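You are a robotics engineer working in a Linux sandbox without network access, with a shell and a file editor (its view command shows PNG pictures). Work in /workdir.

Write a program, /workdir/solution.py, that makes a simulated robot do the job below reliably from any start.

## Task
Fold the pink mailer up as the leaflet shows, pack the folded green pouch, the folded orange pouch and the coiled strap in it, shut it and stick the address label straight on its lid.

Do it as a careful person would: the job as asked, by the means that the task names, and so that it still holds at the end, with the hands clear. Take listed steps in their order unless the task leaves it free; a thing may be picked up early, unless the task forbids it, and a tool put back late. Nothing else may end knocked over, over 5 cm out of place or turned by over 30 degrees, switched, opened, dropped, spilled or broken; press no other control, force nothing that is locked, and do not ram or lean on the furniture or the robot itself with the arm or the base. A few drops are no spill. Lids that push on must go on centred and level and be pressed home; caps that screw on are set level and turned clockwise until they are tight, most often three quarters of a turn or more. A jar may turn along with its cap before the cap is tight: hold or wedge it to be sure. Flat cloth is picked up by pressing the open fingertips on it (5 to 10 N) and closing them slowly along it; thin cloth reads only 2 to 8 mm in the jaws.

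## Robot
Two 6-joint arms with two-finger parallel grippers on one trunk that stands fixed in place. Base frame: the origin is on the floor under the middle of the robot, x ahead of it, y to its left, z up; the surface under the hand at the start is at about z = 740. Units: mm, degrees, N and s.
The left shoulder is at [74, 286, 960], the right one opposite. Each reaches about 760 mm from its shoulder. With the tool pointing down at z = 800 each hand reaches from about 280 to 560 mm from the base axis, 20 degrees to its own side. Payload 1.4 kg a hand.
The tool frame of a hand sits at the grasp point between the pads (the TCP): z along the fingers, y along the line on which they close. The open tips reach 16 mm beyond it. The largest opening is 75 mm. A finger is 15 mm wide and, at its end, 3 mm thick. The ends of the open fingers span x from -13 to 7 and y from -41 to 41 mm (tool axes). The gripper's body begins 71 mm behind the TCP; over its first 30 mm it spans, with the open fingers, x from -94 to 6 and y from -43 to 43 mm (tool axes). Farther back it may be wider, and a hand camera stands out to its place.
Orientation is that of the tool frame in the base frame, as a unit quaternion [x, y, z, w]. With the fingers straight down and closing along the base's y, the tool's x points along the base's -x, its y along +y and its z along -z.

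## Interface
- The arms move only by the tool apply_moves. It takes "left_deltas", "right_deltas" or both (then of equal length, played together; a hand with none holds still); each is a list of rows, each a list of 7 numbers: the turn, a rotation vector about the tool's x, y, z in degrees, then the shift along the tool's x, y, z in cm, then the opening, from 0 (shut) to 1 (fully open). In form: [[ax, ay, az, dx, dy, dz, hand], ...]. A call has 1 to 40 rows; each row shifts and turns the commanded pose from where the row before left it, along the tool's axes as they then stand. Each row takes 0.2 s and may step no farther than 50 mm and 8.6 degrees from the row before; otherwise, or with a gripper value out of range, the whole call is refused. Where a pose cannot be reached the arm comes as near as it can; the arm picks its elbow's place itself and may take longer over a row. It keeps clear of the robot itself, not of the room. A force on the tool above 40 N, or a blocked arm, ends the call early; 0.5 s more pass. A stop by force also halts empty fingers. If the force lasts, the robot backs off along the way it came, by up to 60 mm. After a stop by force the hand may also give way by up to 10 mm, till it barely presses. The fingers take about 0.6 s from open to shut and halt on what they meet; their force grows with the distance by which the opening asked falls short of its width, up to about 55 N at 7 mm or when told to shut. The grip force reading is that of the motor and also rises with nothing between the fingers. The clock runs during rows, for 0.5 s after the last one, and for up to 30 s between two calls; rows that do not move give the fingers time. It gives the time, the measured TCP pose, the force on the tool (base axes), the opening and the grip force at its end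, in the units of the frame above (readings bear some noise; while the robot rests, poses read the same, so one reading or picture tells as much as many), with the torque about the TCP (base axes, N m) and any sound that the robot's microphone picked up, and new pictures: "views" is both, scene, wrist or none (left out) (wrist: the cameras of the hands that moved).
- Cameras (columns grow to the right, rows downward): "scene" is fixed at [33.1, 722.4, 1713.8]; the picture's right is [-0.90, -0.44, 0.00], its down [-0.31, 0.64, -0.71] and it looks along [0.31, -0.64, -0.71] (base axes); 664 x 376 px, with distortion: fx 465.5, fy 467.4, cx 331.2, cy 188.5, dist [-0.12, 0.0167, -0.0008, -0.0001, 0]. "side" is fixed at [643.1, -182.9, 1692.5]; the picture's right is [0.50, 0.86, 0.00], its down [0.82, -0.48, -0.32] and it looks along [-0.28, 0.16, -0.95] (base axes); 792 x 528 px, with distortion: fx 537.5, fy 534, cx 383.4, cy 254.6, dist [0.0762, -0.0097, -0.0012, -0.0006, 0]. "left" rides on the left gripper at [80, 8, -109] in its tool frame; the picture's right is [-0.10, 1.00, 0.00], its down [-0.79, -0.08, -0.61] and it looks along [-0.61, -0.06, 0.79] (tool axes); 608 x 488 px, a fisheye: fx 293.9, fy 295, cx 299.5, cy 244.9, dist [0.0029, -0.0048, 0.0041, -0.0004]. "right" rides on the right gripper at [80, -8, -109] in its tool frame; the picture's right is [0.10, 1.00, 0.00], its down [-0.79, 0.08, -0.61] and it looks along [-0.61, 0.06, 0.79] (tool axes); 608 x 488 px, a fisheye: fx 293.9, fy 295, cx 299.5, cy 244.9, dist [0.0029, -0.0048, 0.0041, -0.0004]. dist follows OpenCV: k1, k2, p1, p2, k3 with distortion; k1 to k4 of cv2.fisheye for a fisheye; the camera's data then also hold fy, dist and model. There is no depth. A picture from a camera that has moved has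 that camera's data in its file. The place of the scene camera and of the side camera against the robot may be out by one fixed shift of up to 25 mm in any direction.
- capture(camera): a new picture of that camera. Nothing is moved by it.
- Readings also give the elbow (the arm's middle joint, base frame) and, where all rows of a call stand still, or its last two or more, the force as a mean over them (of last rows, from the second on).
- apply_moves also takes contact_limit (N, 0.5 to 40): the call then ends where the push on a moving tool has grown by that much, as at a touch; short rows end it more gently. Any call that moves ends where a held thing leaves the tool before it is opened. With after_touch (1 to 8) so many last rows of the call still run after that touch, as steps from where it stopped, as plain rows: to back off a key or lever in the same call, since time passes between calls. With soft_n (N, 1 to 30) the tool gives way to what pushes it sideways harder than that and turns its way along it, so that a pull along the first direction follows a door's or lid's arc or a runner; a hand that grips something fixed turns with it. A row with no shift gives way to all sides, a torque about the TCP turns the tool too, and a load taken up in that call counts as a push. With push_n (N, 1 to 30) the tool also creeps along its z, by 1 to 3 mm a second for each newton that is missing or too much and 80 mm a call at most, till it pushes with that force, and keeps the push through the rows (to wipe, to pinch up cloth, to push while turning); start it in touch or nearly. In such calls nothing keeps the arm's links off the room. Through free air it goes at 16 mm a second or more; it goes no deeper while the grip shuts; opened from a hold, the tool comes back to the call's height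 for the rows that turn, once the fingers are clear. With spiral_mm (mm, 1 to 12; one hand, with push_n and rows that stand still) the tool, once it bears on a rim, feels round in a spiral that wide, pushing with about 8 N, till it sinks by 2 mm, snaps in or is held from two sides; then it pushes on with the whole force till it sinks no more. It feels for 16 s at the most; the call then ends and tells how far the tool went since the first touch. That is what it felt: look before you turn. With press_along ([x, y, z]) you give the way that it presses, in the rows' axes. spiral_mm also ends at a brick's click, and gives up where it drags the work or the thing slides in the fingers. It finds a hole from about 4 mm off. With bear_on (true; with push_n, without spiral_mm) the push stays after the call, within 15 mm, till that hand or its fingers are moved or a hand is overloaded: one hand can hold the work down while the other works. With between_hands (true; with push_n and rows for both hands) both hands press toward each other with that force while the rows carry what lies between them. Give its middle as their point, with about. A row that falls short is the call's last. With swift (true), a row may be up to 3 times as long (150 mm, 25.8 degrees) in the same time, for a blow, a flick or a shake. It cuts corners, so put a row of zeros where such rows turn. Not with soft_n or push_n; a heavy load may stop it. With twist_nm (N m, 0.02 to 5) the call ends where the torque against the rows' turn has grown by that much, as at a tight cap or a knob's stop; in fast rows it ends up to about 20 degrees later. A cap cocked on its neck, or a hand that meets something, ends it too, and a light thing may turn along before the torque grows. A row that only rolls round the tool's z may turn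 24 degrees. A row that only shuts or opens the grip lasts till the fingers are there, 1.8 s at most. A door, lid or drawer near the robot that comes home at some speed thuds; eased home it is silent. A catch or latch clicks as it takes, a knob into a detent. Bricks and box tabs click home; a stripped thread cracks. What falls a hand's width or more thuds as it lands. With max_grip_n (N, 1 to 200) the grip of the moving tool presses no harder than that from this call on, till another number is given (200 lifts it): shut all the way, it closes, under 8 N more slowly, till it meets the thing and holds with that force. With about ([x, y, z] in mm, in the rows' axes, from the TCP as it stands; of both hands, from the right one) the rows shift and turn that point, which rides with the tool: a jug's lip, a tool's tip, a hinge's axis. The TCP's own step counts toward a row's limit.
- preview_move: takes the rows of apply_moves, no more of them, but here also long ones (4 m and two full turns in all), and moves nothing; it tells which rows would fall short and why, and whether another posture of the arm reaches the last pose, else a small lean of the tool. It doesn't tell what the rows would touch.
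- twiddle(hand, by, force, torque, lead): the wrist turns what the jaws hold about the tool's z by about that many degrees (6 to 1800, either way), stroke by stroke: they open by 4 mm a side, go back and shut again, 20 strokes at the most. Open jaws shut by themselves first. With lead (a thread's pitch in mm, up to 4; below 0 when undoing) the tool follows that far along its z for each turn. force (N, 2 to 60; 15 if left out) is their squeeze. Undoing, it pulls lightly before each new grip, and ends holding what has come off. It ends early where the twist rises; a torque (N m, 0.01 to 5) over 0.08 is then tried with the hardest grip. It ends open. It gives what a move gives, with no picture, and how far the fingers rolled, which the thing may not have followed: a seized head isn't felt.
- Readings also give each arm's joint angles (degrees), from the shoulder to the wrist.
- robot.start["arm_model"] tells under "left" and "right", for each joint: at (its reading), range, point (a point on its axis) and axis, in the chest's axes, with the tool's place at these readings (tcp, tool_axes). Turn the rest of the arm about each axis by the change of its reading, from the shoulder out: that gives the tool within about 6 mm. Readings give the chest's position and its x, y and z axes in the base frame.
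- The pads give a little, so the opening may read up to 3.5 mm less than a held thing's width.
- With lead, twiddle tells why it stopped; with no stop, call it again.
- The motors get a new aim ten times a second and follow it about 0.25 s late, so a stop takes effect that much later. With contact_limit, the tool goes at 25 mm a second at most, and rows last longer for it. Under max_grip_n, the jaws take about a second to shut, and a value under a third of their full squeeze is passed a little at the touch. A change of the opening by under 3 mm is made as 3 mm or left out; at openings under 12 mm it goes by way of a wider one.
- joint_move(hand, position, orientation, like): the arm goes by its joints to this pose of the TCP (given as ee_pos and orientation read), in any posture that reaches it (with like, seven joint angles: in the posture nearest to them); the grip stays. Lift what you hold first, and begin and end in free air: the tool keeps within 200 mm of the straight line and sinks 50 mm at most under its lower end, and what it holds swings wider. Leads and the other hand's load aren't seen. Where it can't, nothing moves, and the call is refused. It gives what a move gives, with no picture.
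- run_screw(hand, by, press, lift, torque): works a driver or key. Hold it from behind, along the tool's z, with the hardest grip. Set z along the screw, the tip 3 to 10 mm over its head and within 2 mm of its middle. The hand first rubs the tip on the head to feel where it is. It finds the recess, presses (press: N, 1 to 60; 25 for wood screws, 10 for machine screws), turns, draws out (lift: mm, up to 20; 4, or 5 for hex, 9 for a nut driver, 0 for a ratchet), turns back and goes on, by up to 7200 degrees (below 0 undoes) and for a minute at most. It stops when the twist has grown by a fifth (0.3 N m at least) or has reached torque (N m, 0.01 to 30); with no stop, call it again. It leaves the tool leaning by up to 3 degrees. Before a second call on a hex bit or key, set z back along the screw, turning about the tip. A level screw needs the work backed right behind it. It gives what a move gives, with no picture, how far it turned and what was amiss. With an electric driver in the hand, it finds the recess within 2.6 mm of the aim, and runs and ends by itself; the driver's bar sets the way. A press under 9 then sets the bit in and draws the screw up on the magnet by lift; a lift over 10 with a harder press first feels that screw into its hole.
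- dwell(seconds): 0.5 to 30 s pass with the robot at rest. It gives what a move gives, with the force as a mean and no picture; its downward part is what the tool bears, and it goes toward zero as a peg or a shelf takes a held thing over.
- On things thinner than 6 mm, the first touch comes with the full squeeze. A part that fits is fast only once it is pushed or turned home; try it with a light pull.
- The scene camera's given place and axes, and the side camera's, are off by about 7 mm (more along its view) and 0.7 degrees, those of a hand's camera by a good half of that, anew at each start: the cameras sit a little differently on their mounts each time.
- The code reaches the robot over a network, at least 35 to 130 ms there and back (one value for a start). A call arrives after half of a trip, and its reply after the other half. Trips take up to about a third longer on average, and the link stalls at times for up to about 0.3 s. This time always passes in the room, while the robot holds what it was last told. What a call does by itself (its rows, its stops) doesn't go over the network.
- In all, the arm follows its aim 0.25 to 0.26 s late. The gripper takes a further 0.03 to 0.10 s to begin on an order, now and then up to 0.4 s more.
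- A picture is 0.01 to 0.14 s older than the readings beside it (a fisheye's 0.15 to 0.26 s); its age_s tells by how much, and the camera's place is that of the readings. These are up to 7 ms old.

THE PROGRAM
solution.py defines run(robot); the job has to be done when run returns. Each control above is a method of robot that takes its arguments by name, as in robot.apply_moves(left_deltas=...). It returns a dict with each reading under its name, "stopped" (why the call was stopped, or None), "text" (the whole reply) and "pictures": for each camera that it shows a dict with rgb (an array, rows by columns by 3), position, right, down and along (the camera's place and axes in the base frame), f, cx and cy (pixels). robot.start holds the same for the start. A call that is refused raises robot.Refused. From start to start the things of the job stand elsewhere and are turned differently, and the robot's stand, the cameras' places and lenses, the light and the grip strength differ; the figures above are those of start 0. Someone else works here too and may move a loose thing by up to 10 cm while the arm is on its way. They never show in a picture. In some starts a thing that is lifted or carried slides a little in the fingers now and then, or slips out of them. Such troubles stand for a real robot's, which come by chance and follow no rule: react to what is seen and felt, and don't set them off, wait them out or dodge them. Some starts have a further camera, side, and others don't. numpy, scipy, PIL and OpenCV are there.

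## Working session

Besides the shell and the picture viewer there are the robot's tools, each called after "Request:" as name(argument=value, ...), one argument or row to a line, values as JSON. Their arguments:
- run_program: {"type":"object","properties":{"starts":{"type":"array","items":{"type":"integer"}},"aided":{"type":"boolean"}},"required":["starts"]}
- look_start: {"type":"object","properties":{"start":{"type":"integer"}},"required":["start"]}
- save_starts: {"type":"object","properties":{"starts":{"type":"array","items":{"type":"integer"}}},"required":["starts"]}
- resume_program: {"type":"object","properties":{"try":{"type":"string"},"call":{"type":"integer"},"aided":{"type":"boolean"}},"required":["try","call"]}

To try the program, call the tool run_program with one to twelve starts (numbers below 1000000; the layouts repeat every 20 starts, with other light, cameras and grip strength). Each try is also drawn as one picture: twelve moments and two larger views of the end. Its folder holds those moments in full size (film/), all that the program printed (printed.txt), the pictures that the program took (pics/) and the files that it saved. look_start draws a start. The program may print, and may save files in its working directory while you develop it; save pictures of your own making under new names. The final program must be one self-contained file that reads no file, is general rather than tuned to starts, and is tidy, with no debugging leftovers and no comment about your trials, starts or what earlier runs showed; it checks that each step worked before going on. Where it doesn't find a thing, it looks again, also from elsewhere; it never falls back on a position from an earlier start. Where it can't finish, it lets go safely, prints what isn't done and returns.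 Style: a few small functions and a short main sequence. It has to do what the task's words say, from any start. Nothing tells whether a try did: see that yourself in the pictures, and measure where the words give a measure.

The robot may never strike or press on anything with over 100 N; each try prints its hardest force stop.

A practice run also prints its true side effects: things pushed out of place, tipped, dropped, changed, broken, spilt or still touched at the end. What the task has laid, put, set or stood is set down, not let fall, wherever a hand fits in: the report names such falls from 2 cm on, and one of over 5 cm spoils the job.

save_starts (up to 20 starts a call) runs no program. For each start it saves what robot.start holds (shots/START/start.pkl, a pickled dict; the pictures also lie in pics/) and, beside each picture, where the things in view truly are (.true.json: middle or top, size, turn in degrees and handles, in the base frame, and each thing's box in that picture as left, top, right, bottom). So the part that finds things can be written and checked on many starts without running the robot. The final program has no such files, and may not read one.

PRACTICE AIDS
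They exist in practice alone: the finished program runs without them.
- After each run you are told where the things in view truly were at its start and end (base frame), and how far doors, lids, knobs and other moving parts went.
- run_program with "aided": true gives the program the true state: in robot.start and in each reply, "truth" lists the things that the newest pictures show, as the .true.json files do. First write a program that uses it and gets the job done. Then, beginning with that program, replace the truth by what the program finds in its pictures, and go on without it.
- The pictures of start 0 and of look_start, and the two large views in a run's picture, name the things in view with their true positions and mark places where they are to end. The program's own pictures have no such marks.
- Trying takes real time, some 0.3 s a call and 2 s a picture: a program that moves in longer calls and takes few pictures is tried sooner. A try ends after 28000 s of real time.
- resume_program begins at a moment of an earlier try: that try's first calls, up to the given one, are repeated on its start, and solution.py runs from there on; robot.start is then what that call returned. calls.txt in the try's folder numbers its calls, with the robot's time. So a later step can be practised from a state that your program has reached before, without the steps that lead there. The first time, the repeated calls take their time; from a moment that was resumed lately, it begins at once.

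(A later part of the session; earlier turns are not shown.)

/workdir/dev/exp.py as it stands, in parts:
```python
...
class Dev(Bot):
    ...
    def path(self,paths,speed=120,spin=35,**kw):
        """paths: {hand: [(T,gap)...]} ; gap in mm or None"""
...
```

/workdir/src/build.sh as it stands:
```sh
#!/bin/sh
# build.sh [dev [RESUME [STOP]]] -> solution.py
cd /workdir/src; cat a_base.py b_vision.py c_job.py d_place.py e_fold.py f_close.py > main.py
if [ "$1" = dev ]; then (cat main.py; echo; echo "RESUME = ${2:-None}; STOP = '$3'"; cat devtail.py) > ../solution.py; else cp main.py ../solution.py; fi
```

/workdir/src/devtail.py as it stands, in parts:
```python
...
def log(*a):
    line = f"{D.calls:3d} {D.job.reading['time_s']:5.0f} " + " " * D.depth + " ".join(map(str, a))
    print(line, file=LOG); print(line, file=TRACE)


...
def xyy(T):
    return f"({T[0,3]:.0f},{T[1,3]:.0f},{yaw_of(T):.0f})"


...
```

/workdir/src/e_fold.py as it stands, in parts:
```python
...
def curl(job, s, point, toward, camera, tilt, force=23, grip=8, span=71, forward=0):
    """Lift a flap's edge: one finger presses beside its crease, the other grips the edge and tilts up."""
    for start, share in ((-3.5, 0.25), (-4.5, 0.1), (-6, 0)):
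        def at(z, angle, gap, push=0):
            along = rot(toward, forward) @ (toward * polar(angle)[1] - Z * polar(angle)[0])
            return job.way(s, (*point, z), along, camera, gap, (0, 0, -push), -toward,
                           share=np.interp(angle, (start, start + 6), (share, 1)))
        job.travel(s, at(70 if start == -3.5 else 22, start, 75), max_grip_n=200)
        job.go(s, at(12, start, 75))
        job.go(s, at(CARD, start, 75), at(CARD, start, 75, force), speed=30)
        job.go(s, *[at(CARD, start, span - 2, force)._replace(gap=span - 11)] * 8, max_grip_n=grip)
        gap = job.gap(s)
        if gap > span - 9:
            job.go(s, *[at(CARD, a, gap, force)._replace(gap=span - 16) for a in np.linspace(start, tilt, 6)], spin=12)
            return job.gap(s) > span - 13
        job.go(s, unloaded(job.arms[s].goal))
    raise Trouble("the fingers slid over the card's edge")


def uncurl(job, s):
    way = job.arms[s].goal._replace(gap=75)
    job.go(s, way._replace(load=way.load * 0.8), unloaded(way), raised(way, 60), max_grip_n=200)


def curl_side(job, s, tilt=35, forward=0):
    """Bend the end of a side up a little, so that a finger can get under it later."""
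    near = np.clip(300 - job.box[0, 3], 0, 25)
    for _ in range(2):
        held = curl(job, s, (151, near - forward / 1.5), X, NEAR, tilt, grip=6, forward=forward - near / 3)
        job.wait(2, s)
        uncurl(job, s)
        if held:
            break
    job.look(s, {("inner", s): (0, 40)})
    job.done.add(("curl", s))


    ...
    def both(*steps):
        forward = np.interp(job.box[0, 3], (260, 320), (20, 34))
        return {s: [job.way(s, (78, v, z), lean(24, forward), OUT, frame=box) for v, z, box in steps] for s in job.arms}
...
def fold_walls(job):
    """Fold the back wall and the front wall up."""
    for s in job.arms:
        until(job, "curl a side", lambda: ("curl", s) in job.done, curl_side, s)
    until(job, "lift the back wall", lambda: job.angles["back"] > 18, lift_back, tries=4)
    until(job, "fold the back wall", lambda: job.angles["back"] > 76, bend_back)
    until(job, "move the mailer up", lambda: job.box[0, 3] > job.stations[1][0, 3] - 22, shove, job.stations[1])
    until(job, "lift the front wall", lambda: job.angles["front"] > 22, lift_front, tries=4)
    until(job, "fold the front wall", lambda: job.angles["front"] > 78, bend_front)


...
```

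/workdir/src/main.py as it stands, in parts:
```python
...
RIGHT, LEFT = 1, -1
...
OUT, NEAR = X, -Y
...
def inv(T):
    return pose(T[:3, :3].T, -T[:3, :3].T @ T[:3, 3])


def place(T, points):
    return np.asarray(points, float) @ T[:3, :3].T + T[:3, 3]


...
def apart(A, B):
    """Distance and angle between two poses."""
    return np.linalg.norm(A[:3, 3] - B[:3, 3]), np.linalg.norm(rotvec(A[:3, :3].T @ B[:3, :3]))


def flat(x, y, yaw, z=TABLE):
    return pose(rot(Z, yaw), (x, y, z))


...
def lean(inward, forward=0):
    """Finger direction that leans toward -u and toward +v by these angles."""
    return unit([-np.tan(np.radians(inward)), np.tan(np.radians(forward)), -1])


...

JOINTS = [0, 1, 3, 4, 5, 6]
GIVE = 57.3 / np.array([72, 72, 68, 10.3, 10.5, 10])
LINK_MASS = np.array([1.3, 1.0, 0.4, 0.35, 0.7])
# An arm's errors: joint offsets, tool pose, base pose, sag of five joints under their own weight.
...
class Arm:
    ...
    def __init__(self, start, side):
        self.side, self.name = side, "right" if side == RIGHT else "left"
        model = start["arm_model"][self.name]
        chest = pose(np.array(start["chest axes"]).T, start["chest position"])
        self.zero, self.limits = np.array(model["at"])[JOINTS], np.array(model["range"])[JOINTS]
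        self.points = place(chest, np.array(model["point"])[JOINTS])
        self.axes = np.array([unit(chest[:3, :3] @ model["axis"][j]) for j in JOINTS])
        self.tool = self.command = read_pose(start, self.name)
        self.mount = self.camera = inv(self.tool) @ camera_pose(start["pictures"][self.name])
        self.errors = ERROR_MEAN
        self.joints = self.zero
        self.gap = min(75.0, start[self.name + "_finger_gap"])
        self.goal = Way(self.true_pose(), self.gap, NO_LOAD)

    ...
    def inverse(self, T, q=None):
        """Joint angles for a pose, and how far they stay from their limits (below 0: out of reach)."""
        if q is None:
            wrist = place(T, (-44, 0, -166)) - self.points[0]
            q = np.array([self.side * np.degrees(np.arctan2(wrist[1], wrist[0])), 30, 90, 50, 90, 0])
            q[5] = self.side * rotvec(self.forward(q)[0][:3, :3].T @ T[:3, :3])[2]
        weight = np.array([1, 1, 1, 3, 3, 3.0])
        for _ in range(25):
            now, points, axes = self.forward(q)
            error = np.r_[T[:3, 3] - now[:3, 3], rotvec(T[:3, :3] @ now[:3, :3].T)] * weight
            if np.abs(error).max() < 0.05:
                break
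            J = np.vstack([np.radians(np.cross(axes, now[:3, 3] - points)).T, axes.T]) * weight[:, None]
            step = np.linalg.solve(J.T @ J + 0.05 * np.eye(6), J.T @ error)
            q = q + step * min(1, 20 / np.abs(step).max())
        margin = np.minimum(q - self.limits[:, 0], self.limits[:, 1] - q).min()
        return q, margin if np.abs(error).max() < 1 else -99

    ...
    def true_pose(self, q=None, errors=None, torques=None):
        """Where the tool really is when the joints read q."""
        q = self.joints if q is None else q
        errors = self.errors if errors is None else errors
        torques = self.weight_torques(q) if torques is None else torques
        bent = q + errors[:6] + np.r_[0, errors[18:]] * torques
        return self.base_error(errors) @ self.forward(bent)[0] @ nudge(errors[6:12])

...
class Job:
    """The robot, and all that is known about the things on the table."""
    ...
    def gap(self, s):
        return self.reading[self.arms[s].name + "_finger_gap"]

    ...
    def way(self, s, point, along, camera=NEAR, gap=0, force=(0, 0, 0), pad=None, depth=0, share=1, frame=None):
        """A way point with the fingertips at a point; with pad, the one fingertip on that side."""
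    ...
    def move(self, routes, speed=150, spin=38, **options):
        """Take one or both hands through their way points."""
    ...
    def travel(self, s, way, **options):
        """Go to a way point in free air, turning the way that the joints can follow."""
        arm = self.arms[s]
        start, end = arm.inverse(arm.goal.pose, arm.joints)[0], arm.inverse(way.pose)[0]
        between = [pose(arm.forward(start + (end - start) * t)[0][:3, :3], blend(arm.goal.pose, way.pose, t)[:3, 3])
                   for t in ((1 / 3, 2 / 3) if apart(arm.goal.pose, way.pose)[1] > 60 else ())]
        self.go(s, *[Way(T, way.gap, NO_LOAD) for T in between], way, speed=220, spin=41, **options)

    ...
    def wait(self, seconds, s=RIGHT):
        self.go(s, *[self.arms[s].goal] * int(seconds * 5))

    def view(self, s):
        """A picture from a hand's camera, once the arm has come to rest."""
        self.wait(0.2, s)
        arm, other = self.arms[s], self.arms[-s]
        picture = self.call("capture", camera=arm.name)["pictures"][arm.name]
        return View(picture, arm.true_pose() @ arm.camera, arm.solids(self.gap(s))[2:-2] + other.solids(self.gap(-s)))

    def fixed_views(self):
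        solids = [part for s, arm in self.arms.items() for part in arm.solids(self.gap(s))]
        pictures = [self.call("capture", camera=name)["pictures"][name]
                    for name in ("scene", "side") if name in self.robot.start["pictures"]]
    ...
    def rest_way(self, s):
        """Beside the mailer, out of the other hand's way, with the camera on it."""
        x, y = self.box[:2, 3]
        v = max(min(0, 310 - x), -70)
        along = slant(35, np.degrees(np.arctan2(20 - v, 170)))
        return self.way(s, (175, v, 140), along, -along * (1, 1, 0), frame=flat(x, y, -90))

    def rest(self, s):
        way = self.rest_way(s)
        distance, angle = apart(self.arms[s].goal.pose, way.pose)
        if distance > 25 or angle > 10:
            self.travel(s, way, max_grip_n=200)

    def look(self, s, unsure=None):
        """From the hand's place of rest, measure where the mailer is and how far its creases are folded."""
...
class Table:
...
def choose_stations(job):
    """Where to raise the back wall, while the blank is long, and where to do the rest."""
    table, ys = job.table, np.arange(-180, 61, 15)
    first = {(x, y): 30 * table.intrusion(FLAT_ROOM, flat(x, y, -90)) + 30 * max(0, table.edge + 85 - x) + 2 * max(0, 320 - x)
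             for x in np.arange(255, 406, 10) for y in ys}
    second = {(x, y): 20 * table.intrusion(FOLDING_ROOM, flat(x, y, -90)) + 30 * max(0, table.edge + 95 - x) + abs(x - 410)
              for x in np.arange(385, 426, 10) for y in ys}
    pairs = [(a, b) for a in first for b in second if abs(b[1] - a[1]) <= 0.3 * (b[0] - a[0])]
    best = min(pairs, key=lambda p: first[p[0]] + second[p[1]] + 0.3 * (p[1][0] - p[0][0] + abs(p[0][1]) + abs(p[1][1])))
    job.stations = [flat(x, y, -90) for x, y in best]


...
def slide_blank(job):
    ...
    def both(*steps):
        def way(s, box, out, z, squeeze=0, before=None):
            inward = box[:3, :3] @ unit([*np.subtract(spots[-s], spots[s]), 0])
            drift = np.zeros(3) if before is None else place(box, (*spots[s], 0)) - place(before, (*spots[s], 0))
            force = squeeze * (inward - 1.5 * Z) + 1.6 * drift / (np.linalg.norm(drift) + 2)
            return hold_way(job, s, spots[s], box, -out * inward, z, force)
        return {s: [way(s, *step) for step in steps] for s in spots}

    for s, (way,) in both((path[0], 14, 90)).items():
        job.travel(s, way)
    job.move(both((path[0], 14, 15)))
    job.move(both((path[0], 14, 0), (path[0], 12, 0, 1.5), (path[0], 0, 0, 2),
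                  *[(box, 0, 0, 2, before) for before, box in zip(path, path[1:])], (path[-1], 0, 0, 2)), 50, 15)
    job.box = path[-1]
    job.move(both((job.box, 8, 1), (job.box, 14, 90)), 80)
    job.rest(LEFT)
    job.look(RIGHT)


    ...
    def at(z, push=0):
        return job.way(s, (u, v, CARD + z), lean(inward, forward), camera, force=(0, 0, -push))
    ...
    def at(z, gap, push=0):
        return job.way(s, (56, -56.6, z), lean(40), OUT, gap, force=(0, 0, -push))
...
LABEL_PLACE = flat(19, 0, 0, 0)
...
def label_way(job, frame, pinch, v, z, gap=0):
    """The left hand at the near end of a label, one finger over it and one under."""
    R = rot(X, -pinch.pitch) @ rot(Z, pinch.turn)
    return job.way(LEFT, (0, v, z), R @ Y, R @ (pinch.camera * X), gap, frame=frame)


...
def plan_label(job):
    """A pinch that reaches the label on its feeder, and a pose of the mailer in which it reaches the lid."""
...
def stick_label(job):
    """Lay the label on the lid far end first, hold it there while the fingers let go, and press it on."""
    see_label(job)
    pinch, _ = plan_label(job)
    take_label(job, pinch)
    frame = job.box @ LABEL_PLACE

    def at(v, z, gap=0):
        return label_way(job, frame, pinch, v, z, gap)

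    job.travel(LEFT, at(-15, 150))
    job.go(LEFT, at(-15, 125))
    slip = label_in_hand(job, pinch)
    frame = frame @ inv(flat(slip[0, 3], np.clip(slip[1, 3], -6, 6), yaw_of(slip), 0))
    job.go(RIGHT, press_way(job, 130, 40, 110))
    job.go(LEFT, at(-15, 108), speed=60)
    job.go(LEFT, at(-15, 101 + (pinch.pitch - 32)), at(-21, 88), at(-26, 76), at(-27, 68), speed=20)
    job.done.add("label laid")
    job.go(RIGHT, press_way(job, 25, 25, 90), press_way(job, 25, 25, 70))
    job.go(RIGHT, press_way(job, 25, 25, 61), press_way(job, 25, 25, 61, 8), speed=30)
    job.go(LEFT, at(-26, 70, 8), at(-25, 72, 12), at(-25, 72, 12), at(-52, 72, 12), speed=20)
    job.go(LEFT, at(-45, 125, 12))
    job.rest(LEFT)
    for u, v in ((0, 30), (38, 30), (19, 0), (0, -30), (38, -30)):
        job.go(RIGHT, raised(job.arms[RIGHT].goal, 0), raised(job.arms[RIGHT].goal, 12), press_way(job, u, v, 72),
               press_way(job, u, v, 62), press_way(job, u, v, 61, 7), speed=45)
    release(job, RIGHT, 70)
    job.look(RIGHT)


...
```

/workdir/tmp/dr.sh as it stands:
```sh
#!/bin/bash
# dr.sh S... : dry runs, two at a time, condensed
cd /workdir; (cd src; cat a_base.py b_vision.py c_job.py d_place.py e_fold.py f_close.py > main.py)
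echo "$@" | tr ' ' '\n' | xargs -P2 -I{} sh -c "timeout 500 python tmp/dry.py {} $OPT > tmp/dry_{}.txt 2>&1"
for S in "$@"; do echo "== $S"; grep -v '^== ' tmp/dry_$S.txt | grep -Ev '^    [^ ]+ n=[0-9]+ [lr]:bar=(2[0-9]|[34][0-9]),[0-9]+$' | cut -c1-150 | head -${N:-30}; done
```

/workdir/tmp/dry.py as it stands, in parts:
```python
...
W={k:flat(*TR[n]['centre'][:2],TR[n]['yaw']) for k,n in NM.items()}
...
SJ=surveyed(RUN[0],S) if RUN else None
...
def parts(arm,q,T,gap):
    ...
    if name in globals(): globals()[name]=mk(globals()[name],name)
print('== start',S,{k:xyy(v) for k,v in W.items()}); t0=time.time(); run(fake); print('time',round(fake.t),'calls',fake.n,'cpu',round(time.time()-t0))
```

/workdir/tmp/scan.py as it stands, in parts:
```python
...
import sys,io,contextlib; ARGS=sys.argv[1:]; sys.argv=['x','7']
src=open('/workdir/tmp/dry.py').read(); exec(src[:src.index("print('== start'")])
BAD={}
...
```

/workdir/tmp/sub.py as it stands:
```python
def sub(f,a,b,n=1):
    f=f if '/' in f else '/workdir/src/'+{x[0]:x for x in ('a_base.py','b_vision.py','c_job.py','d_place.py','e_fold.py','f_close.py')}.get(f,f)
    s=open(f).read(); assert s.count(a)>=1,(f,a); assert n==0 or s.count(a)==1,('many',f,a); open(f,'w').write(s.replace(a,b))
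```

View /workdir/tmp/o.png

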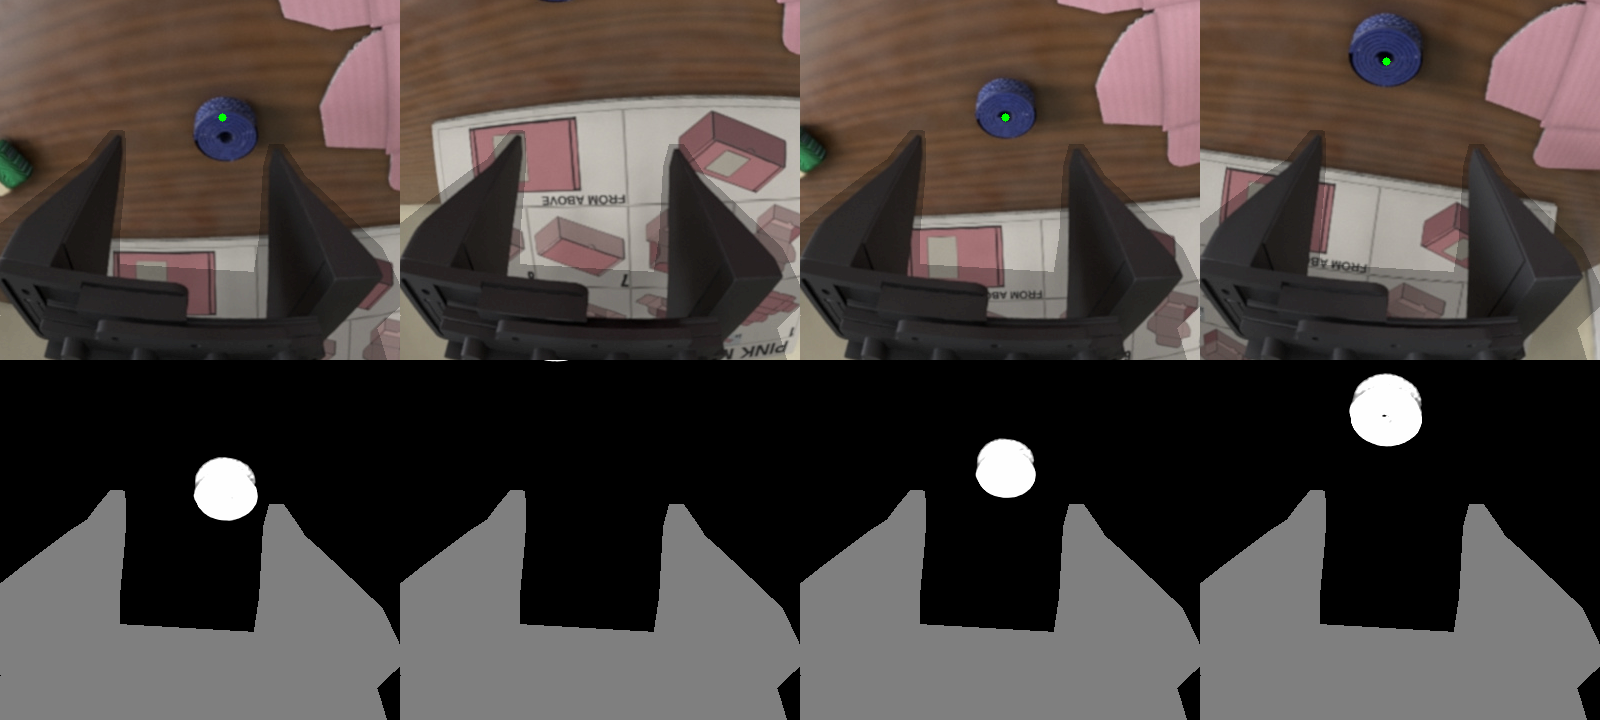

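```bash
cd /workdir; cat > tmp/e1.py <<'EOF'
exec(open('/workdir/tmp/sub.py').read())
sub('a','''        self.points = place(chest''','''        self.limits[2, 0] = STRAIGHT_ELBOW
        self.points = place(chest''')
sub('a','''JOINTS = [0, 1, 3, 4, 5, 6]
''','''JOINTS = [0, 1, 3, 4, 5, 6]
STRAIGHT_ELBOW = 15.0
''')
sub('a','''            q = q + step * min(1, 20 / np.abs(step).max())
''','''            q = q + step * min(1, 20 / np.abs(step).max())
            q[2] = max(q[2], STRAIGHT_ELBOW + 2)
''')
sub('c','''        self.wait(0.2, s)
        arm, other = self.arms[s], self.arms[-s]
''','''        arm, other = self.arms[s], self.arms[-s]
        for _ in range(8):
            before = arm.true_pose()
            self.wait(0.2, s)
            if np.divide(apart(before, arm.true_pose()), (1.2, 0.25)).max() < 1:
                break
''')
sub('d','''30 * max(0, table.edge + 85 - x) + 2 * max(0, 320 - x)''','''30 * max(0, table.edge + 75 - x) + abs(x - 335)''')
sub('d','''        def way(s, box, out, z, squeeze=0, before=None):''','''        def way(s, box, out, z, press=0, squeeze=0, before=None):''')
sub('d','''force = squeeze * (inward - 1.5 * Z) + 1.6 * drift / (np.linalg.norm(drift) + 2)''','''force = squeeze * inward - press * Z + (0.4 * press + 1) * drift / (np.linalg.norm(drift) + 2)''')
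sub('d','''    job.move(both((path[0], 14, 0), (path[0], 12, 0, 1.5), (path[0], 0, 0, 2),
                  *[(box, 0, 0, 2, before) for before, box in zip(path, path[1:])], (path[-1], 0, 0, 2)), 50, 15)
    job.box = path[-1]
    job.move(both((job.box, 8, 1), (job.box, 14, 90)), 80)''','''    job.move(both((path[0], 14, 0), (path[0], 14, 0, 9), (path[0], 0, 0, 7, 4.5),
                  *[(box, 0, 0, 7, 3, before) for before, box in zip(path, path[1:])], (path[-1], 0, 0, 7, 3)), 50, 15)
    job.box = path[-1]
    job.move(both((job.box, 4, 0, 2), (job.box, 12, 6), (job.box, 14, 90)), 80)''')
sub('e','''    for _ in range(2):
        held = curl(job, s, (151, near - forward / 1.5), X, NEAR, tilt, grip=6, forward=forward - near / 3)
        job.wait(2, s)
        uncurl(job, s)
        if held:
            break
    job.look(s, {("inner", s): (0, 40)})
    job.done.add(("curl", s))
''','''    curl(job, s, (151, near - forward / 1.5), X, NEAR, tilt, grip=6, forward=forward - near / 3)
    job.wait(2, s)
    uncurl(job, s)
    job.look(s, {("inner", s): (0, 40)})
''')
sub('e','''spin=12)
            return job.gap(s) > span - 13''','''spin=12)
            return''')
sub('e','lambda: ("curl", s) in job.done, curl_side, s)','lambda: job.angles["inner", s] > 6, curl_side, s, tries=4)')
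EOF
python tmp/e1.py; grep -n "job.angles\[\"top\", s\] + job.angles\[\"inner\", s\] < 12" src/e_fold.py; tmp/dr.sh 1 4 6 7
```

```text
320:    if job.angles["outer", s] < 10 and job.angles["top", s] + job.angles["inner", s] < 12:
== 1
stations (335,0,-90) (385,0,-90)
  64 58 set_aside strap (389,20,-81)
   -> (492,-318,-152)
  81 74 slide_blank (389,20,-81)
The mailer is folded, packed, shut and labelled.
time 852 calls 497 cpu 14
== 4
stations (345,0,-90) (405,0,-90)
  66 58 set_aside strap (450,56,-77)
   -> (366,-324,-154)
  79 70 set_aside green pouch (450,56,-77)
   -> (516,-330,-154)
  97 86 slide_blank (450,56,-77)
    stick_label:1871>travel:728 n=11 ARMS=-1,body|wrist,10
    stick_label:1872 n=1 ARMS=-1,body|wrist,0
    stick_label:1873>label_in_hand:1853>travel:728 n=5 ARMS=-1,fin+1|body,0
The mailer is folded, packed, shut and labelled.
time 859 calls 508 cpu 15
== 6
stations (335,0,-90) (405,0,-90)
  66 58 set_aside orange pouch (347,90,-86)
   -> (444,-324,-154)
  81 70 set_aside strap (347,90,-86)
   -> (498,-420,-165)
  95 82 set_aside green pouch (347,90,-86)
   -> (318,-324,-125)
 112 98 slide_blank (347,90,-86)
The mailer is folded, packed, shut and labelled.
time 873 calls 520 cpu 15
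== 7
stations (335,0,-90) (405,0,-90)
  67 58 set_aside orange pouch (365,87,-69)
   -> (432,-324,-154)
  80 70 set_aside green pouch (365,87,-69)
   -> (504,-414,-164)
  94 82 set_aside strap (365,87,-69)
    set_aside:1161>pick:1118>travel:728 n=10 r:ik=2,j2,9
   -> (324,-330,-126)
 113 98 slide_blank (365,87,-69)
    stick_label:1871>travel:728 n=11 ARMS=-1,body|wrist,10
    stick_label:1872 n=1 ARMS=-1,body|wrist,0
    stick_label:1873>label_in_hand:1853>travel:728 n=5 ARMS=-1,fin+1|body,0
The mailer is folded, packed, shut and labelled.
time 876 calls 520 cpu 17
```

```bash
cd /workdir; cat > tmp/q6.py <<'EOF'
import sys,io,contextlib; S_=sys.argv[1]; sys.argv=['x',S_]
src=open('/workdir/tmp/dry.py').read(); exec(src[:src.index("print('== start'")])
job=Job(fake); job.things=dict(W); job.table=SJ.table; job.box=flat(420,0,-90); job.rest(RIGHT); job.rest(LEFT)
p,b=plan_label(job); print(p,xyy(b),xyy(W['label']))
arm=job.arms[LEFT]
for v,z in((-15,150),(-15,125),(-27,68)):
    w=label_way(job,job.box@LABEL_PLACE,p,v,z); q,m=arm.inverse(w.pose); H=parts(arm,q,w.pose,0); print(q,m,{k:(place(inv(job.box),V).min(0),place(inv(job.box),V).max(0)) for k,V in H.items() if k in('wrist','cam','body')})
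arm=job.arms[RIGHT]
for w in (job.rest_way(RIGHT),job.way(RIGHT, (95, 45, 150), lean(12), OUT, 75)):
    H=parts(arm,arm.inverse(w.pose)[0],w.pose,w.gap); print({k:(place(inv(job.box),V).min(0),place(inv(job.box),V).max(0)) for k,V in H.items() if k in('wrist','cam','body')})
EOF
python tmp/q6.py 7 | sed 's/array//g; s/  */ /g'
```

```text
Pinch(camera=1, pitch=32, turn=-10) (420,0,-90) (540,418,-105)
[ 63. 39. 91. 26. 145. -33.] 32.62316936060881 {'body': (([ 26., -139., 143.]), ([132., -43., 252.])), 'cam': (([ -64., -170., 195.]), ([ -16., -108., 260.])), 'wrist': (([ 44., -203., 198.]), ([ 173., -103., 297.]))}
[ 63. 42. 93. 22. 145. -34.] 32.62320273587193 {'body': (([ 26., -139., 118.]), ([132., -43., 227.])), 'cam': (([ -64., -170., 170.]), ([ -16., -108., 235.])), 'wrist': (([ 44., -203., 173.]), ([ 173., -103., 272.]))}
[ 65. 49. 96. 14. 146. -31.] 32.09309053063225 {'body': (([ 26., -151., 61.]), ([132., -55., 170.])), 'cam': (([ -64., -182., 113.]), ([ -16., -120., 178.])), 'wrist': (([ 44., -215., 117.]), ([ 173., -116., 213.]))}
{'body': (([ 126., -147., 202.]), ([262., -13., 290.])), 'cam': (([ 267., -173., 175.]), ([ 339., -103., 228.])), 'wrist': (([ 197., -182., 257.]), ([281., -53., 357.]))}
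{'body': (([ 20., -3., 228.]), ([126., 93., 284.])), 'cam': (([180., 20., 242.]), ([229., 70., 285.])), 'wrist': (([ 46., -35., 300.]), ([150., 94., 371.]))}
```

```bash
cd /workdir; cat > tmp/e1.py <<'EOF'
exec(open('/workdir/tmp/sub.py').read())
sub('f','''    job.travel(LEFT, at(-15, 150))
''','''    job.travel(RIGHT, job.way(RIGHT, (170, 45, 150), lean(12), OUT, 75))
    job.travel(LEFT, at(-15, 150))
''')
EOF
python tmp/e1.py; tmp/dr.sh 4 7 | grep -i "label"; cat > tmp/lg.sh <<'EOF'
#!/bin/bash
# lg.sh run from S... : condensed logs
R=$1; F=$2; shift; shift
for S in "$@"; do echo "== $S"; awk -v a=$F '$1+0>=a || $1 !~ /^[0-9]+$/' /workdir/runs/${R}_start$S/log.txt | grep -v "find .*pouch 0.[5-9]\|find strap 0.[5-9]\|find label 0.[5-9]\|CALIBRATE\|find mailer 0.[5-9]" | sed -E 's/ +/ /g; s/ \(the readings are from after the stop\)//; s/; the commanded pose is now the measured one//; s/, approached as far as the arm can: row [0-9]+//; s/ \(1 is at the shoulder\)//; s/(solve \[[^]]*\]).*/\1/; s/^ //' | awk '{ if ($3 ~ /^[A-Z_]+$/ && $3!="END" && $3!="TROUBLE") {printf "%s", (p?"\n":""); p=1; printf "%s", $0} else if (p && $3=="look") {$1="";$2="";$3=""; print " ->" $0; p=0} else {if (p) print ""; p=0; print}} END{print ""}' | sed -E 's/ +/ /g' | cut -c1-${W:-200}; done
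EOF
chmod +x tmp/lg.sh; sh src/build.sh dev
```

```text
The mailer is folded, packed, shut and labelled.
The mailer is folded, packed, shut and labelled.
```

Request:
run_program(
  starts=[1,4,6,7],
  aided=true,
)

```text
start 1: the program ran to its end; ended at 744 s after 431 calls; force stops 2, the hardest at 40 N; side effects: none; picture: runs/072_start1/film.png
truly, at the start (base frame, mm): pink mailer middle [390.0, 30.0, 741.0], turned -79.0 degrees; folded green pouch middle [590.0, -368.0, 749.0], turned -75.0 degrees; pink mailer inside top [394.0, 31.0, 743.0], turned -79.0 degrees; folded orange pouch middle [447.0, -394.0, 749.0], turned 95.0 degrees; coiled strap middle [584.0, -140.0, 749.0], turned -96.0 degrees; address label middle [617.0, 230.0, 815.0], turned -74.0 degrees; pink mailer left inner wall middle [353.0, 220.0, 741.0], turned to 0.0 degrees (shut 90.0, open 0.0); pink mailer left wall top middle [359.0, 188.0, 741.0], turned to 0.0 degrees (shut 90.0, open 0.0); pink mailer left outer wall middle [366.0, 154.0, 741.0], turned to -0.0 degrees (shut 90.0, open 0.0); pink mailer left front ear middle [283.0, 129.0, 741.0], turned to -0.0 degrees (shut 90.0, open 0.0); pink mailer left back ear middle [452.0, 162.0, 741.0], turned to 0.0 degrees (shut 90.0, open 0.0); pink mailer left lid wing middle [539.0, 168.0, 741.0], turned to 0.0 degrees (shut 90.0, open 0.0)
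truly, at the end (base frame, mm): pink mailer middle [420.0, -22.0, 741.0], turned -85.0 degrees; folded green pouch middle [590.0, -368.0, 749.0], turned -75.0 degrees; pink mailer inside top [424.0, -21.0, 743.0], turned -85.0 degrees; folded orange pouch middle [447.0, -394.0, 749.0], turned 95.0 degrees; coiled strap middle [368.0, -317.0, 749.0], turned -51.0 degrees; address label middle [617.0, 230.0, 815.0], turned -74.0 degrees; pink mailer left inner wall middle [405.0, 132.0, 791.0], turned to 62.4 degrees (shut 90.0, open 0.0); pink mailer left wall top middle [405.0, 135.0, 760.0], turned to 23.6 degrees (shut 90.0, open 0.0); pink mailer left front ear middle [378.0, 69.0, 772.0], turned to 85.4 degrees (shut 90.0, open 0.0); pink mailer left lid wing middle [473.0, 91.0, 858.0], turned to 0.6 degrees (shut 90.0, open 0.0); pink mailer right front ear middle [396.0, -121.0, 772.0], turned to 81.1 degrees (shut 90.0, open 0.0); pink mailer left outer wall middle [408.0, 103.0, 750.0], turned to 15.2 degrees (shut 90.0, open 0.0); pink mailer right inner wall middle [438.0, -214.0, 746.0], turned to 8.7 degrees (shut 90.0, open 0.0); pink mailer right lid wing middle [494.0, -122.0, 858.0], turned to 0.0 degrees (shut 90.0, open 0.0); pink mailer right wall top middle [435.0, -181.0, 742.0], turned to 0.3 degrees (shut 90.0, open 0.0); pink mailer left back ear middle [446.0, 84.0, 772.0], turned to 64.9 degrees (shut 90.0, open 0.0)
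truly, parts that move: pink mailer left inner wall turns from 90 (shut) to 0 (open) degrees: 0 at the start, -0.2 to 115.1 on the way, 62.4 at the end; pink mailer left wall top turns from 90 (shut) to 0 (open) degrees: 0 at the start, 0 to 98 on the way, 23.6 at the end; pink mailer left outer wall turns from 90 (shut) to 0 (open) degrees: -0 at the start, -0.8 to 90.6 on the way, 15.2 at the end; pink mailer left front ear turns from 90 (shut) to 0 (open) degrees: -0 at the start, -27.9 to 152.9 on the way, 85.4 at the end; pink mailer left back ear turns from 90 (shut) to 0 (open) degrees: 0 at the start, -46.2 to 146.4 on the way, 64.9 at the end; pink mailer left lid wing turns from 90 (shut) to 0 (open) degrees: 0 at the start, 0 to 1.9 on the way, 0.6 at the end; pink mailer right inner wall turns from 90 (shut) to 0 (open) degrees: 0 at the start, 0 to 26.4 on the way, 8.7 at the end; pink mailer right wall top turns from 90 (shut) to 0 (open) degrees: 0 at the start, 0 to 13.7 on the way, 0.3 at the end
roll a side over: joint_move was refused: it found no way there; nothing moved
roll a side over: stopped in row 11 (right hand): the force on the tool passed its limit at 40 N (the readings are from after the stop); the commanded pose is now the measured one
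roll a side over: stopped in row 9 (right hand): the force on the tool passed its limit at 40 N (the readings are from after the stop); the commanded pose is now the measured one
roll a side over: joint_move was refused: it found no way there; nothing moved
Stopped: could not roll a side over. Not done: fold sides, pack, close mailer, label mailer.

start 4: the program ran to its end; ended at 388 s after 246 calls; force stops 0; side effects: post box on the floor; picture: runs/072_start4/film.png
truly, at the start (base frame, mm): pink mailer middle [447.0, 64.0, 741.0], turned -76.0 degrees; folded green pouch middle [686.0, -60.0, 749.0], turned 18.0 degrees; pink mailer inside top [451.0, 65.0, 743.0], turned -76.0 degrees; folded orange pouch middle [635.0, -327.0, 749.0], turned 23.0 degrees; coiled strap middle [368.0, -267.0, 749.0], turned -122.0 degrees; address label middle [580.0, 397.0, 815.0], turned -115.0 degrees; pink mailer right front ear middle [393.0, -71.0, 741.0], turned to -0.0 degrees (shut 90.0, open 0.0); pink mailer front wall middle [363.0, 42.0, 741.0], turned to 0.0 degrees (shut 90.0, open 0.0); pink mailer left front ear middle [335.0, 156.0, 741.0], turned to -0.0 degrees (shut 90.0, open 0.0); pink mailer right outer wall middle [479.0, -59.0, 741.0], turned to -0.0 degrees (shut 90.0, open 0.0); pink mailer right wall top middle [487.0, -92.0, 741.0], turned to 0.0 degrees (shut 90.0, open 0.0); pink mailer right inner wall middle [495.0, -124.0, 741.0], turned to 0.0 degrees (shut 90.0, open 0.0); pink mailer left outer wall middle [416.0, 186.0, 741.0], turned to -0.0 degrees (shut 90.0, open 0.0); pink mailer left wall top middle [407.0, 219.0, 741.0], turned to 0.0 degrees (shut 90.0, open 0.0); pink mailer left inner wall middle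 [399.0, 251.0, 741.0], turned to 0.0 degrees (shut 90.0, open 0.0); pink mailer right back ear middle [559.0, -29.0, 741.0], turned to 0.0 degrees (shut 90.0, open 0.0)
truly, at the end (base frame, mm): pink mailer middle [358.0, 56.0, 2.0], turned -79.0 degrees; folded green pouch middle [516.0, -324.0, 749.0], turned 29.0 degrees; pink mailer inside top [362.0, 57.0, 3.0], turned -79.0 degrees; folded orange pouch middle [635.0, -327.0, 749.0], turned 23.0 degrees; coiled strap middle [372.0, -319.0, 749.0], turned -78.0 degrees; address label middle [580.0, 397.0, 815.0], turned -115.0 degrees; label feeder middle [618.0, 379.0, 777.0], turned -115.0 degrees
truly, parts that move: pink mailer right front ear turns from 90 (shut) to 0 (open) degrees: -0 at the start, -0 to -0 on the way, -0 at the end; pink mailer front wall turns from 90 (shut) to 0 (open) degrees: 0 at the start, 0 to 0 on the way, -0 at the end; pink mailer left front ear turns from 90 (shut) to 0 (open) degrees: -0 at the start, -0 to -0 on the way, 0 at the end; pink mailer right outer wall turns from 90 (shut) to 0 (open) degrees: -0 at the start, -0 to -0 on the way, -0 at the end; pink mailer right wall top turns from 90 (shut) to 0 (open) degrees: 0 at the start, 0 to 0.3 on the way, 0.3 at the end; pink mailer right inner wall turns from 90 (shut) to 0 (open) degrees: 0 at the start, 0 to 5.7 on the way, 5.7 at the end; pink mailer left outer wall turns from 90 (shut) to 0 (open) degrees: -0 at the start, -0.1 to 0.4 on the way, 0.4 at the end; pink mailer left wall top turns from 90 (shut) to 0 (open) degrees: 0 at the start, 0 to 16 on the way, 2.5 at the end
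lift the back wall: the mailer is not seen clearly
Stopped: the mailer is not seen clearly. Not done: fold walls, fold sides, pack, close mailer, label mailer.

start 6: the program ran to its end; ended at 218 s after 156 calls; force stops 0; side effects: none; picture: runs/072_start6/film.png
truly, at the start (base frame, mm): pink mailer middle [347.0, 92.0, 741.0], turned -85.0 degrees; folded green pouch middle [486.0, -96.0, 749.0], turned -116.0 degrees; pink mailer inside top [351.0, 92.0, 743.0], turned -85.0 degrees; folded orange pouch middle [464.0, -235.0, 749.0], turned 79.0 degrees; coiled strap middle [638.0, -176.0, 749.0], turned 63.0 degrees; address label middle [532.0, 389.0, 815.0], turned -86.0 degrees; pink mailer left outer wall middle [336.0, 218.0, 741.0], turned to -0.0 degrees (shut 90.0, open 0.0); pink mailer left wall top middle [333.0, 251.0, 741.0], turned to 0.0 degrees (shut 90.0, open 0.0); pink mailer left inner wall middle [331.0, 285.0, 741.0], turned to 0.0 degrees (shut 90.0, open 0.0); pink mailer left front ear middle [252.0, 202.0, 741.0], turned to -0.0 degrees (shut 90.0, open 0.0); pink mailer left back ear middle [422.0, 216.0, 741.0], turned to 0.0 degrees (shut 90.0, open 0.0); pink mailer front wall middle [260.0, 84.0, 741.0], turned to -0.0 degrees (shut 90.0, open 0.0); pink mailer back wall middle [434.0, 99.0, 741.0], turned to -0.0 degrees (shut 90.0, open 0.0); pink mailer left lid wing middle [510.0, 213.0, 741.0], turned to 0.0 degrees (shut 90.0, open 0.0); pink mailer lid middle [519.0, 106.0, 741.0], turned to -0.0 degrees (shut 90.0, open 0.0); pink mailer right outer wall middle [357.0, -34.0, 741.0], turned to -0.0 degrees (shut 90.0, open 0.0)
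truly, at the end (base frame, mm): pink mailer middle [333.0, 16.0, 742.0], turned -89.0 degrees; folded green pouch middle [346.0, -324.0, 749.0], turned -155.0 degrees; pink mailer inside top [337.0, 16.0, 743.0], turned -89.0 degrees; folded orange pouch middle [471.0, -321.0, 749.0], turned 26.0 degrees; coiled strap middle [511.0, -419.0, 749.0], turned 97.0 degrees; address label middle [532.0, 389.0, 815.0], turned -86.0 degrees; pink mailer right inner wall middle [336.0, -178.0, 742.0], turned to 0.0 degrees (shut 90.0, open 0.0); pink mailer left wall top middle [330.0, 176.0, 742.0], turned to 0.0 degrees (shut 90.0, open 0.0); pink mailer left inner wall middle [329.0, 209.0, 742.0], turned to 0.0 degrees (shut 90.0, open 0.0); pink mailer right wall top middle [336.0, -145.0, 742.0], turned to 0.0 degrees (shut 90.0, open 0.0); pink mailer left outer wall middle [330.0, 142.0, 742.0], turned to -0.0 degrees (shut 90.0, open 0.0); pink mailer right outer wall middle [335.0, -111.0, 742.0], turned to -0.0 degrees (shut 90.0, open 0.0); pink mailer left front ear middle [245.0, 131.0, 742.0], turned to 0.0 degrees (shut 90.0, open 0.0); pink mailer right front ear middle [249.0, -103.0, 742.0], turned to 0.0 degrees (shut 90.0, open 0.0); pink mailer left back ear middle [416.0, 135.0, 742.0], turned to 0.0 degrees (shut 90.0, open 0.0); pink mailer right back ear middle [420.0, -100.0, 742.0], turned to 0.0 degrees (shut 90.0, open 0.0)
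truly, parts that move: pink mailer left outer wall turns from 90 (shut) to 0 (open) degrees: -0 at the start, -0 to -0 on the way, -0 at the end; pink mailer left wall top turns from 90 (shut) to 0 (open) degrees: 0 at the start, 0 to 0 on the way, 0 at the end; pink mailer left inner wall turns from 90 (shut) to 0 (open) degrees: 0 at the start, 0 to 0 on the way, 0 at the end; pink mailer left front ear turns from 90 (shut) to 0 (open) degrees: -0 at the start, -0 to -0 on the way, 0 at the end; pink mailer left back ear turns from 90 (shut) to 0 (open) degrees: 0 at the start, 0 to 0.1 on the way, 0 at the end; pink mailer front wall turns from 90 (shut) to 0 (open) degrees: -0 at the start, -0 to -0 on the way, -0 at the end; pink mailer back wall turns from 90 (shut) to 0 (open) degrees: -0 at the start, -0.1 to -0 on the way, -0 at the end; pink mailer left lid wing turns from 90 (shut) to 0 (open) degrees: 0 at the start, 0 to 0 on the way, 0 at the end
Stopped: could not slide the blank. Not done: make room, fold walls, fold sides, pack, close mailer, label mailer.

start 7: the program ran to its end; ended at 589 s after 368 calls; force stops 0; side effects: none; picture: runs/072_start7/film.png
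truly, at the start (base frame, mm): pink mailer middle [373.0, 73.0, 741.0], turned -71.0 degrees; folded green pouch middle [603.0, -192.0, 749.0], turned 157.0 degrees; pink mailer inside top [377.0, 74.0, 743.0], turned -71.0 degrees; folded orange pouch middle [429.0, -267.0, 749.0], turned 166.0 degrees; coiled strap middle [681.0, -70.0, 749.0], turned 79.0 degrees; address label middle [565.0, 396.0, 815.0], turned -108.0 degrees; pink mailer left front ear middle [254.0, 157.0, 741.0], turned to -0.0 degrees (shut 90.0, open 0.0); pink mailer left outer wall middle [333.0, 193.0, 741.0], turned to -0.0 degrees (shut 90.0, open 0.0); pink mailer front wall middle [291.0, 45.0, 741.0], turned to 0.0 degrees (shut 90.0, open 0.0); pink mailer left wall top middle [322.0, 225.0, 741.0], turned to 0.0 degrees (shut 90.0, open 0.0); pink mailer left back ear middle [417.0, 211.0, 741.0], turned to 0.0 degrees (shut 90.0, open 0.0); pink mailer back wall middle [456.0, 101.0, 741.0], turned to -0.0 degrees (shut 90.0, open 0.0); pink mailer left inner wall middle [311.0, 256.0, 741.0], turned to 0.0 degrees (shut 90.0, open 0.0); pink mailer right front ear middle [329.0, -66.0, 741.0], turned to -0.0 degrees (shut 90.0, open 0.0); pink mailer right outer wall middle [414.0, -47.0, 741.0], turned to -0.0 degrees (shut 90.0, open 0.0); pink mailer left lid wing middle [503.0, 229.0, 741.0], turned to 0.0 degrees (shut 90.0, open 0.0)
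truly, at the end (base frame, mm): pink mailer middle [481.0, 17.0, 741.0], turned -75.0 degrees; folded green pouch middle [494.0, -441.0, 749.0], turned -167.0 degrees; pink mailer inside top [485.0, 18.0, 743.0], turned -75.0 degrees; folded orange pouch middle [445.0, -342.0, 749.0], turned -155.0 degrees; coiled strap middle [341.0, -338.0, 749.0], turned 106.0 degrees; address label middle [565.0, 396.0, 815.0], turned -108.0 degrees; pink mailer left front ear middle [387.0, 114.0, 769.0], turned to -1.0 degrees (shut 90.0, open 0.0); pink mailer right front ear middle [448.0, -113.0, 769.0], turned to -1.0 degrees (shut 90.0, open 0.0); pink mailer left inner wall middle [431.0, 204.0, 745.0], turned to 6.0 degrees (shut 90.0, open 0.0); pink mailer left lid wing middle [534.0, 142.0, 855.0], turned to 0.0 degrees (shut 90.0, open 0.0); pink mailer left wall top middle [440.0, 172.0, 742.0], turned to 0.7 degrees (shut 90.0, open 0.0); pink mailer left outer wall middle [449.0, 139.0, 741.0], turned to -0.0 degrees (shut 90.0, open 0.0); pink mailer left back ear middle [518.0, 147.0, 768.0], turned to -14.7 degrees (shut 90.0, open 0.0); pink mailer right inner wall middle [530.0, -169.0, 749.0], turned to 14.7 degrees (shut 90.0, open 0.0); pink mailer right wall top middle [522.0, -138.0, 742.0], turned to 0.3 degrees (shut 90.0, open 0.0); pink mailer right outer wall middle [513.0, -105.0, 741.0], turned to -0.0 degrees (shut 90.0, open 0.0)
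truly, parts that move: pink mailer left front ear turns from 90 (shut) to 0 (open) degrees: -0 at the start, -1 to 1.3 on the way, -1 at the end; pink mailer left outer wall turns from 90 (shut) to 0 (open) degrees: -0 at the start, -0.1 to 1.1 on the way, -0 at the end; pink mailer front wall turns from 90 (shut) to 0 (open) degrees: 0 at the start, 0 to 130.3 on the way, 72.7 at the end; pink mailer left wall top turns from 90 (shut) to 0 (open) degrees: 0 at the start, 0 to 1.6 on the way, 0.7 at the end; pink mailer left back ear turns from 90 (shut) to 0 (open) degrees: 0 at the start, -33.7 to 8.4 on the way, -14.7 at the end; pink mailer back wall turns from 90 (shut) to 0 (open) degrees: -0 at the start, -0 to 149.6 on the way, 76.5 at the end; pink mailer left inner wall turns from 90 (shut) to 0 (open) degrees: 0 at the start, -0.4 to 6 on the way, 6 at the end; pink mailer right front ear turns from 90 (shut) to 0 (open) degrees: -0 at the start, -1 to 0.1 on the way, -1 at the end
fold the front wall: stopped in row 10 (left hand): the arm was blocked (hand on something outside); the commanded pose is now the measured one
fold the front wall: stopped in row 10 (left hand): the arm was blocked (hand on something outside); the commanded pose is now the measured one
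fold the front wall: stopped in row 10 (left hand): the arm was blocked (hand on something outside); the commanded pose is now the measured one
Stopped: could not fold the front wall. Not done: fold walls, fold sides, pack, close mailer, label mailer.
```

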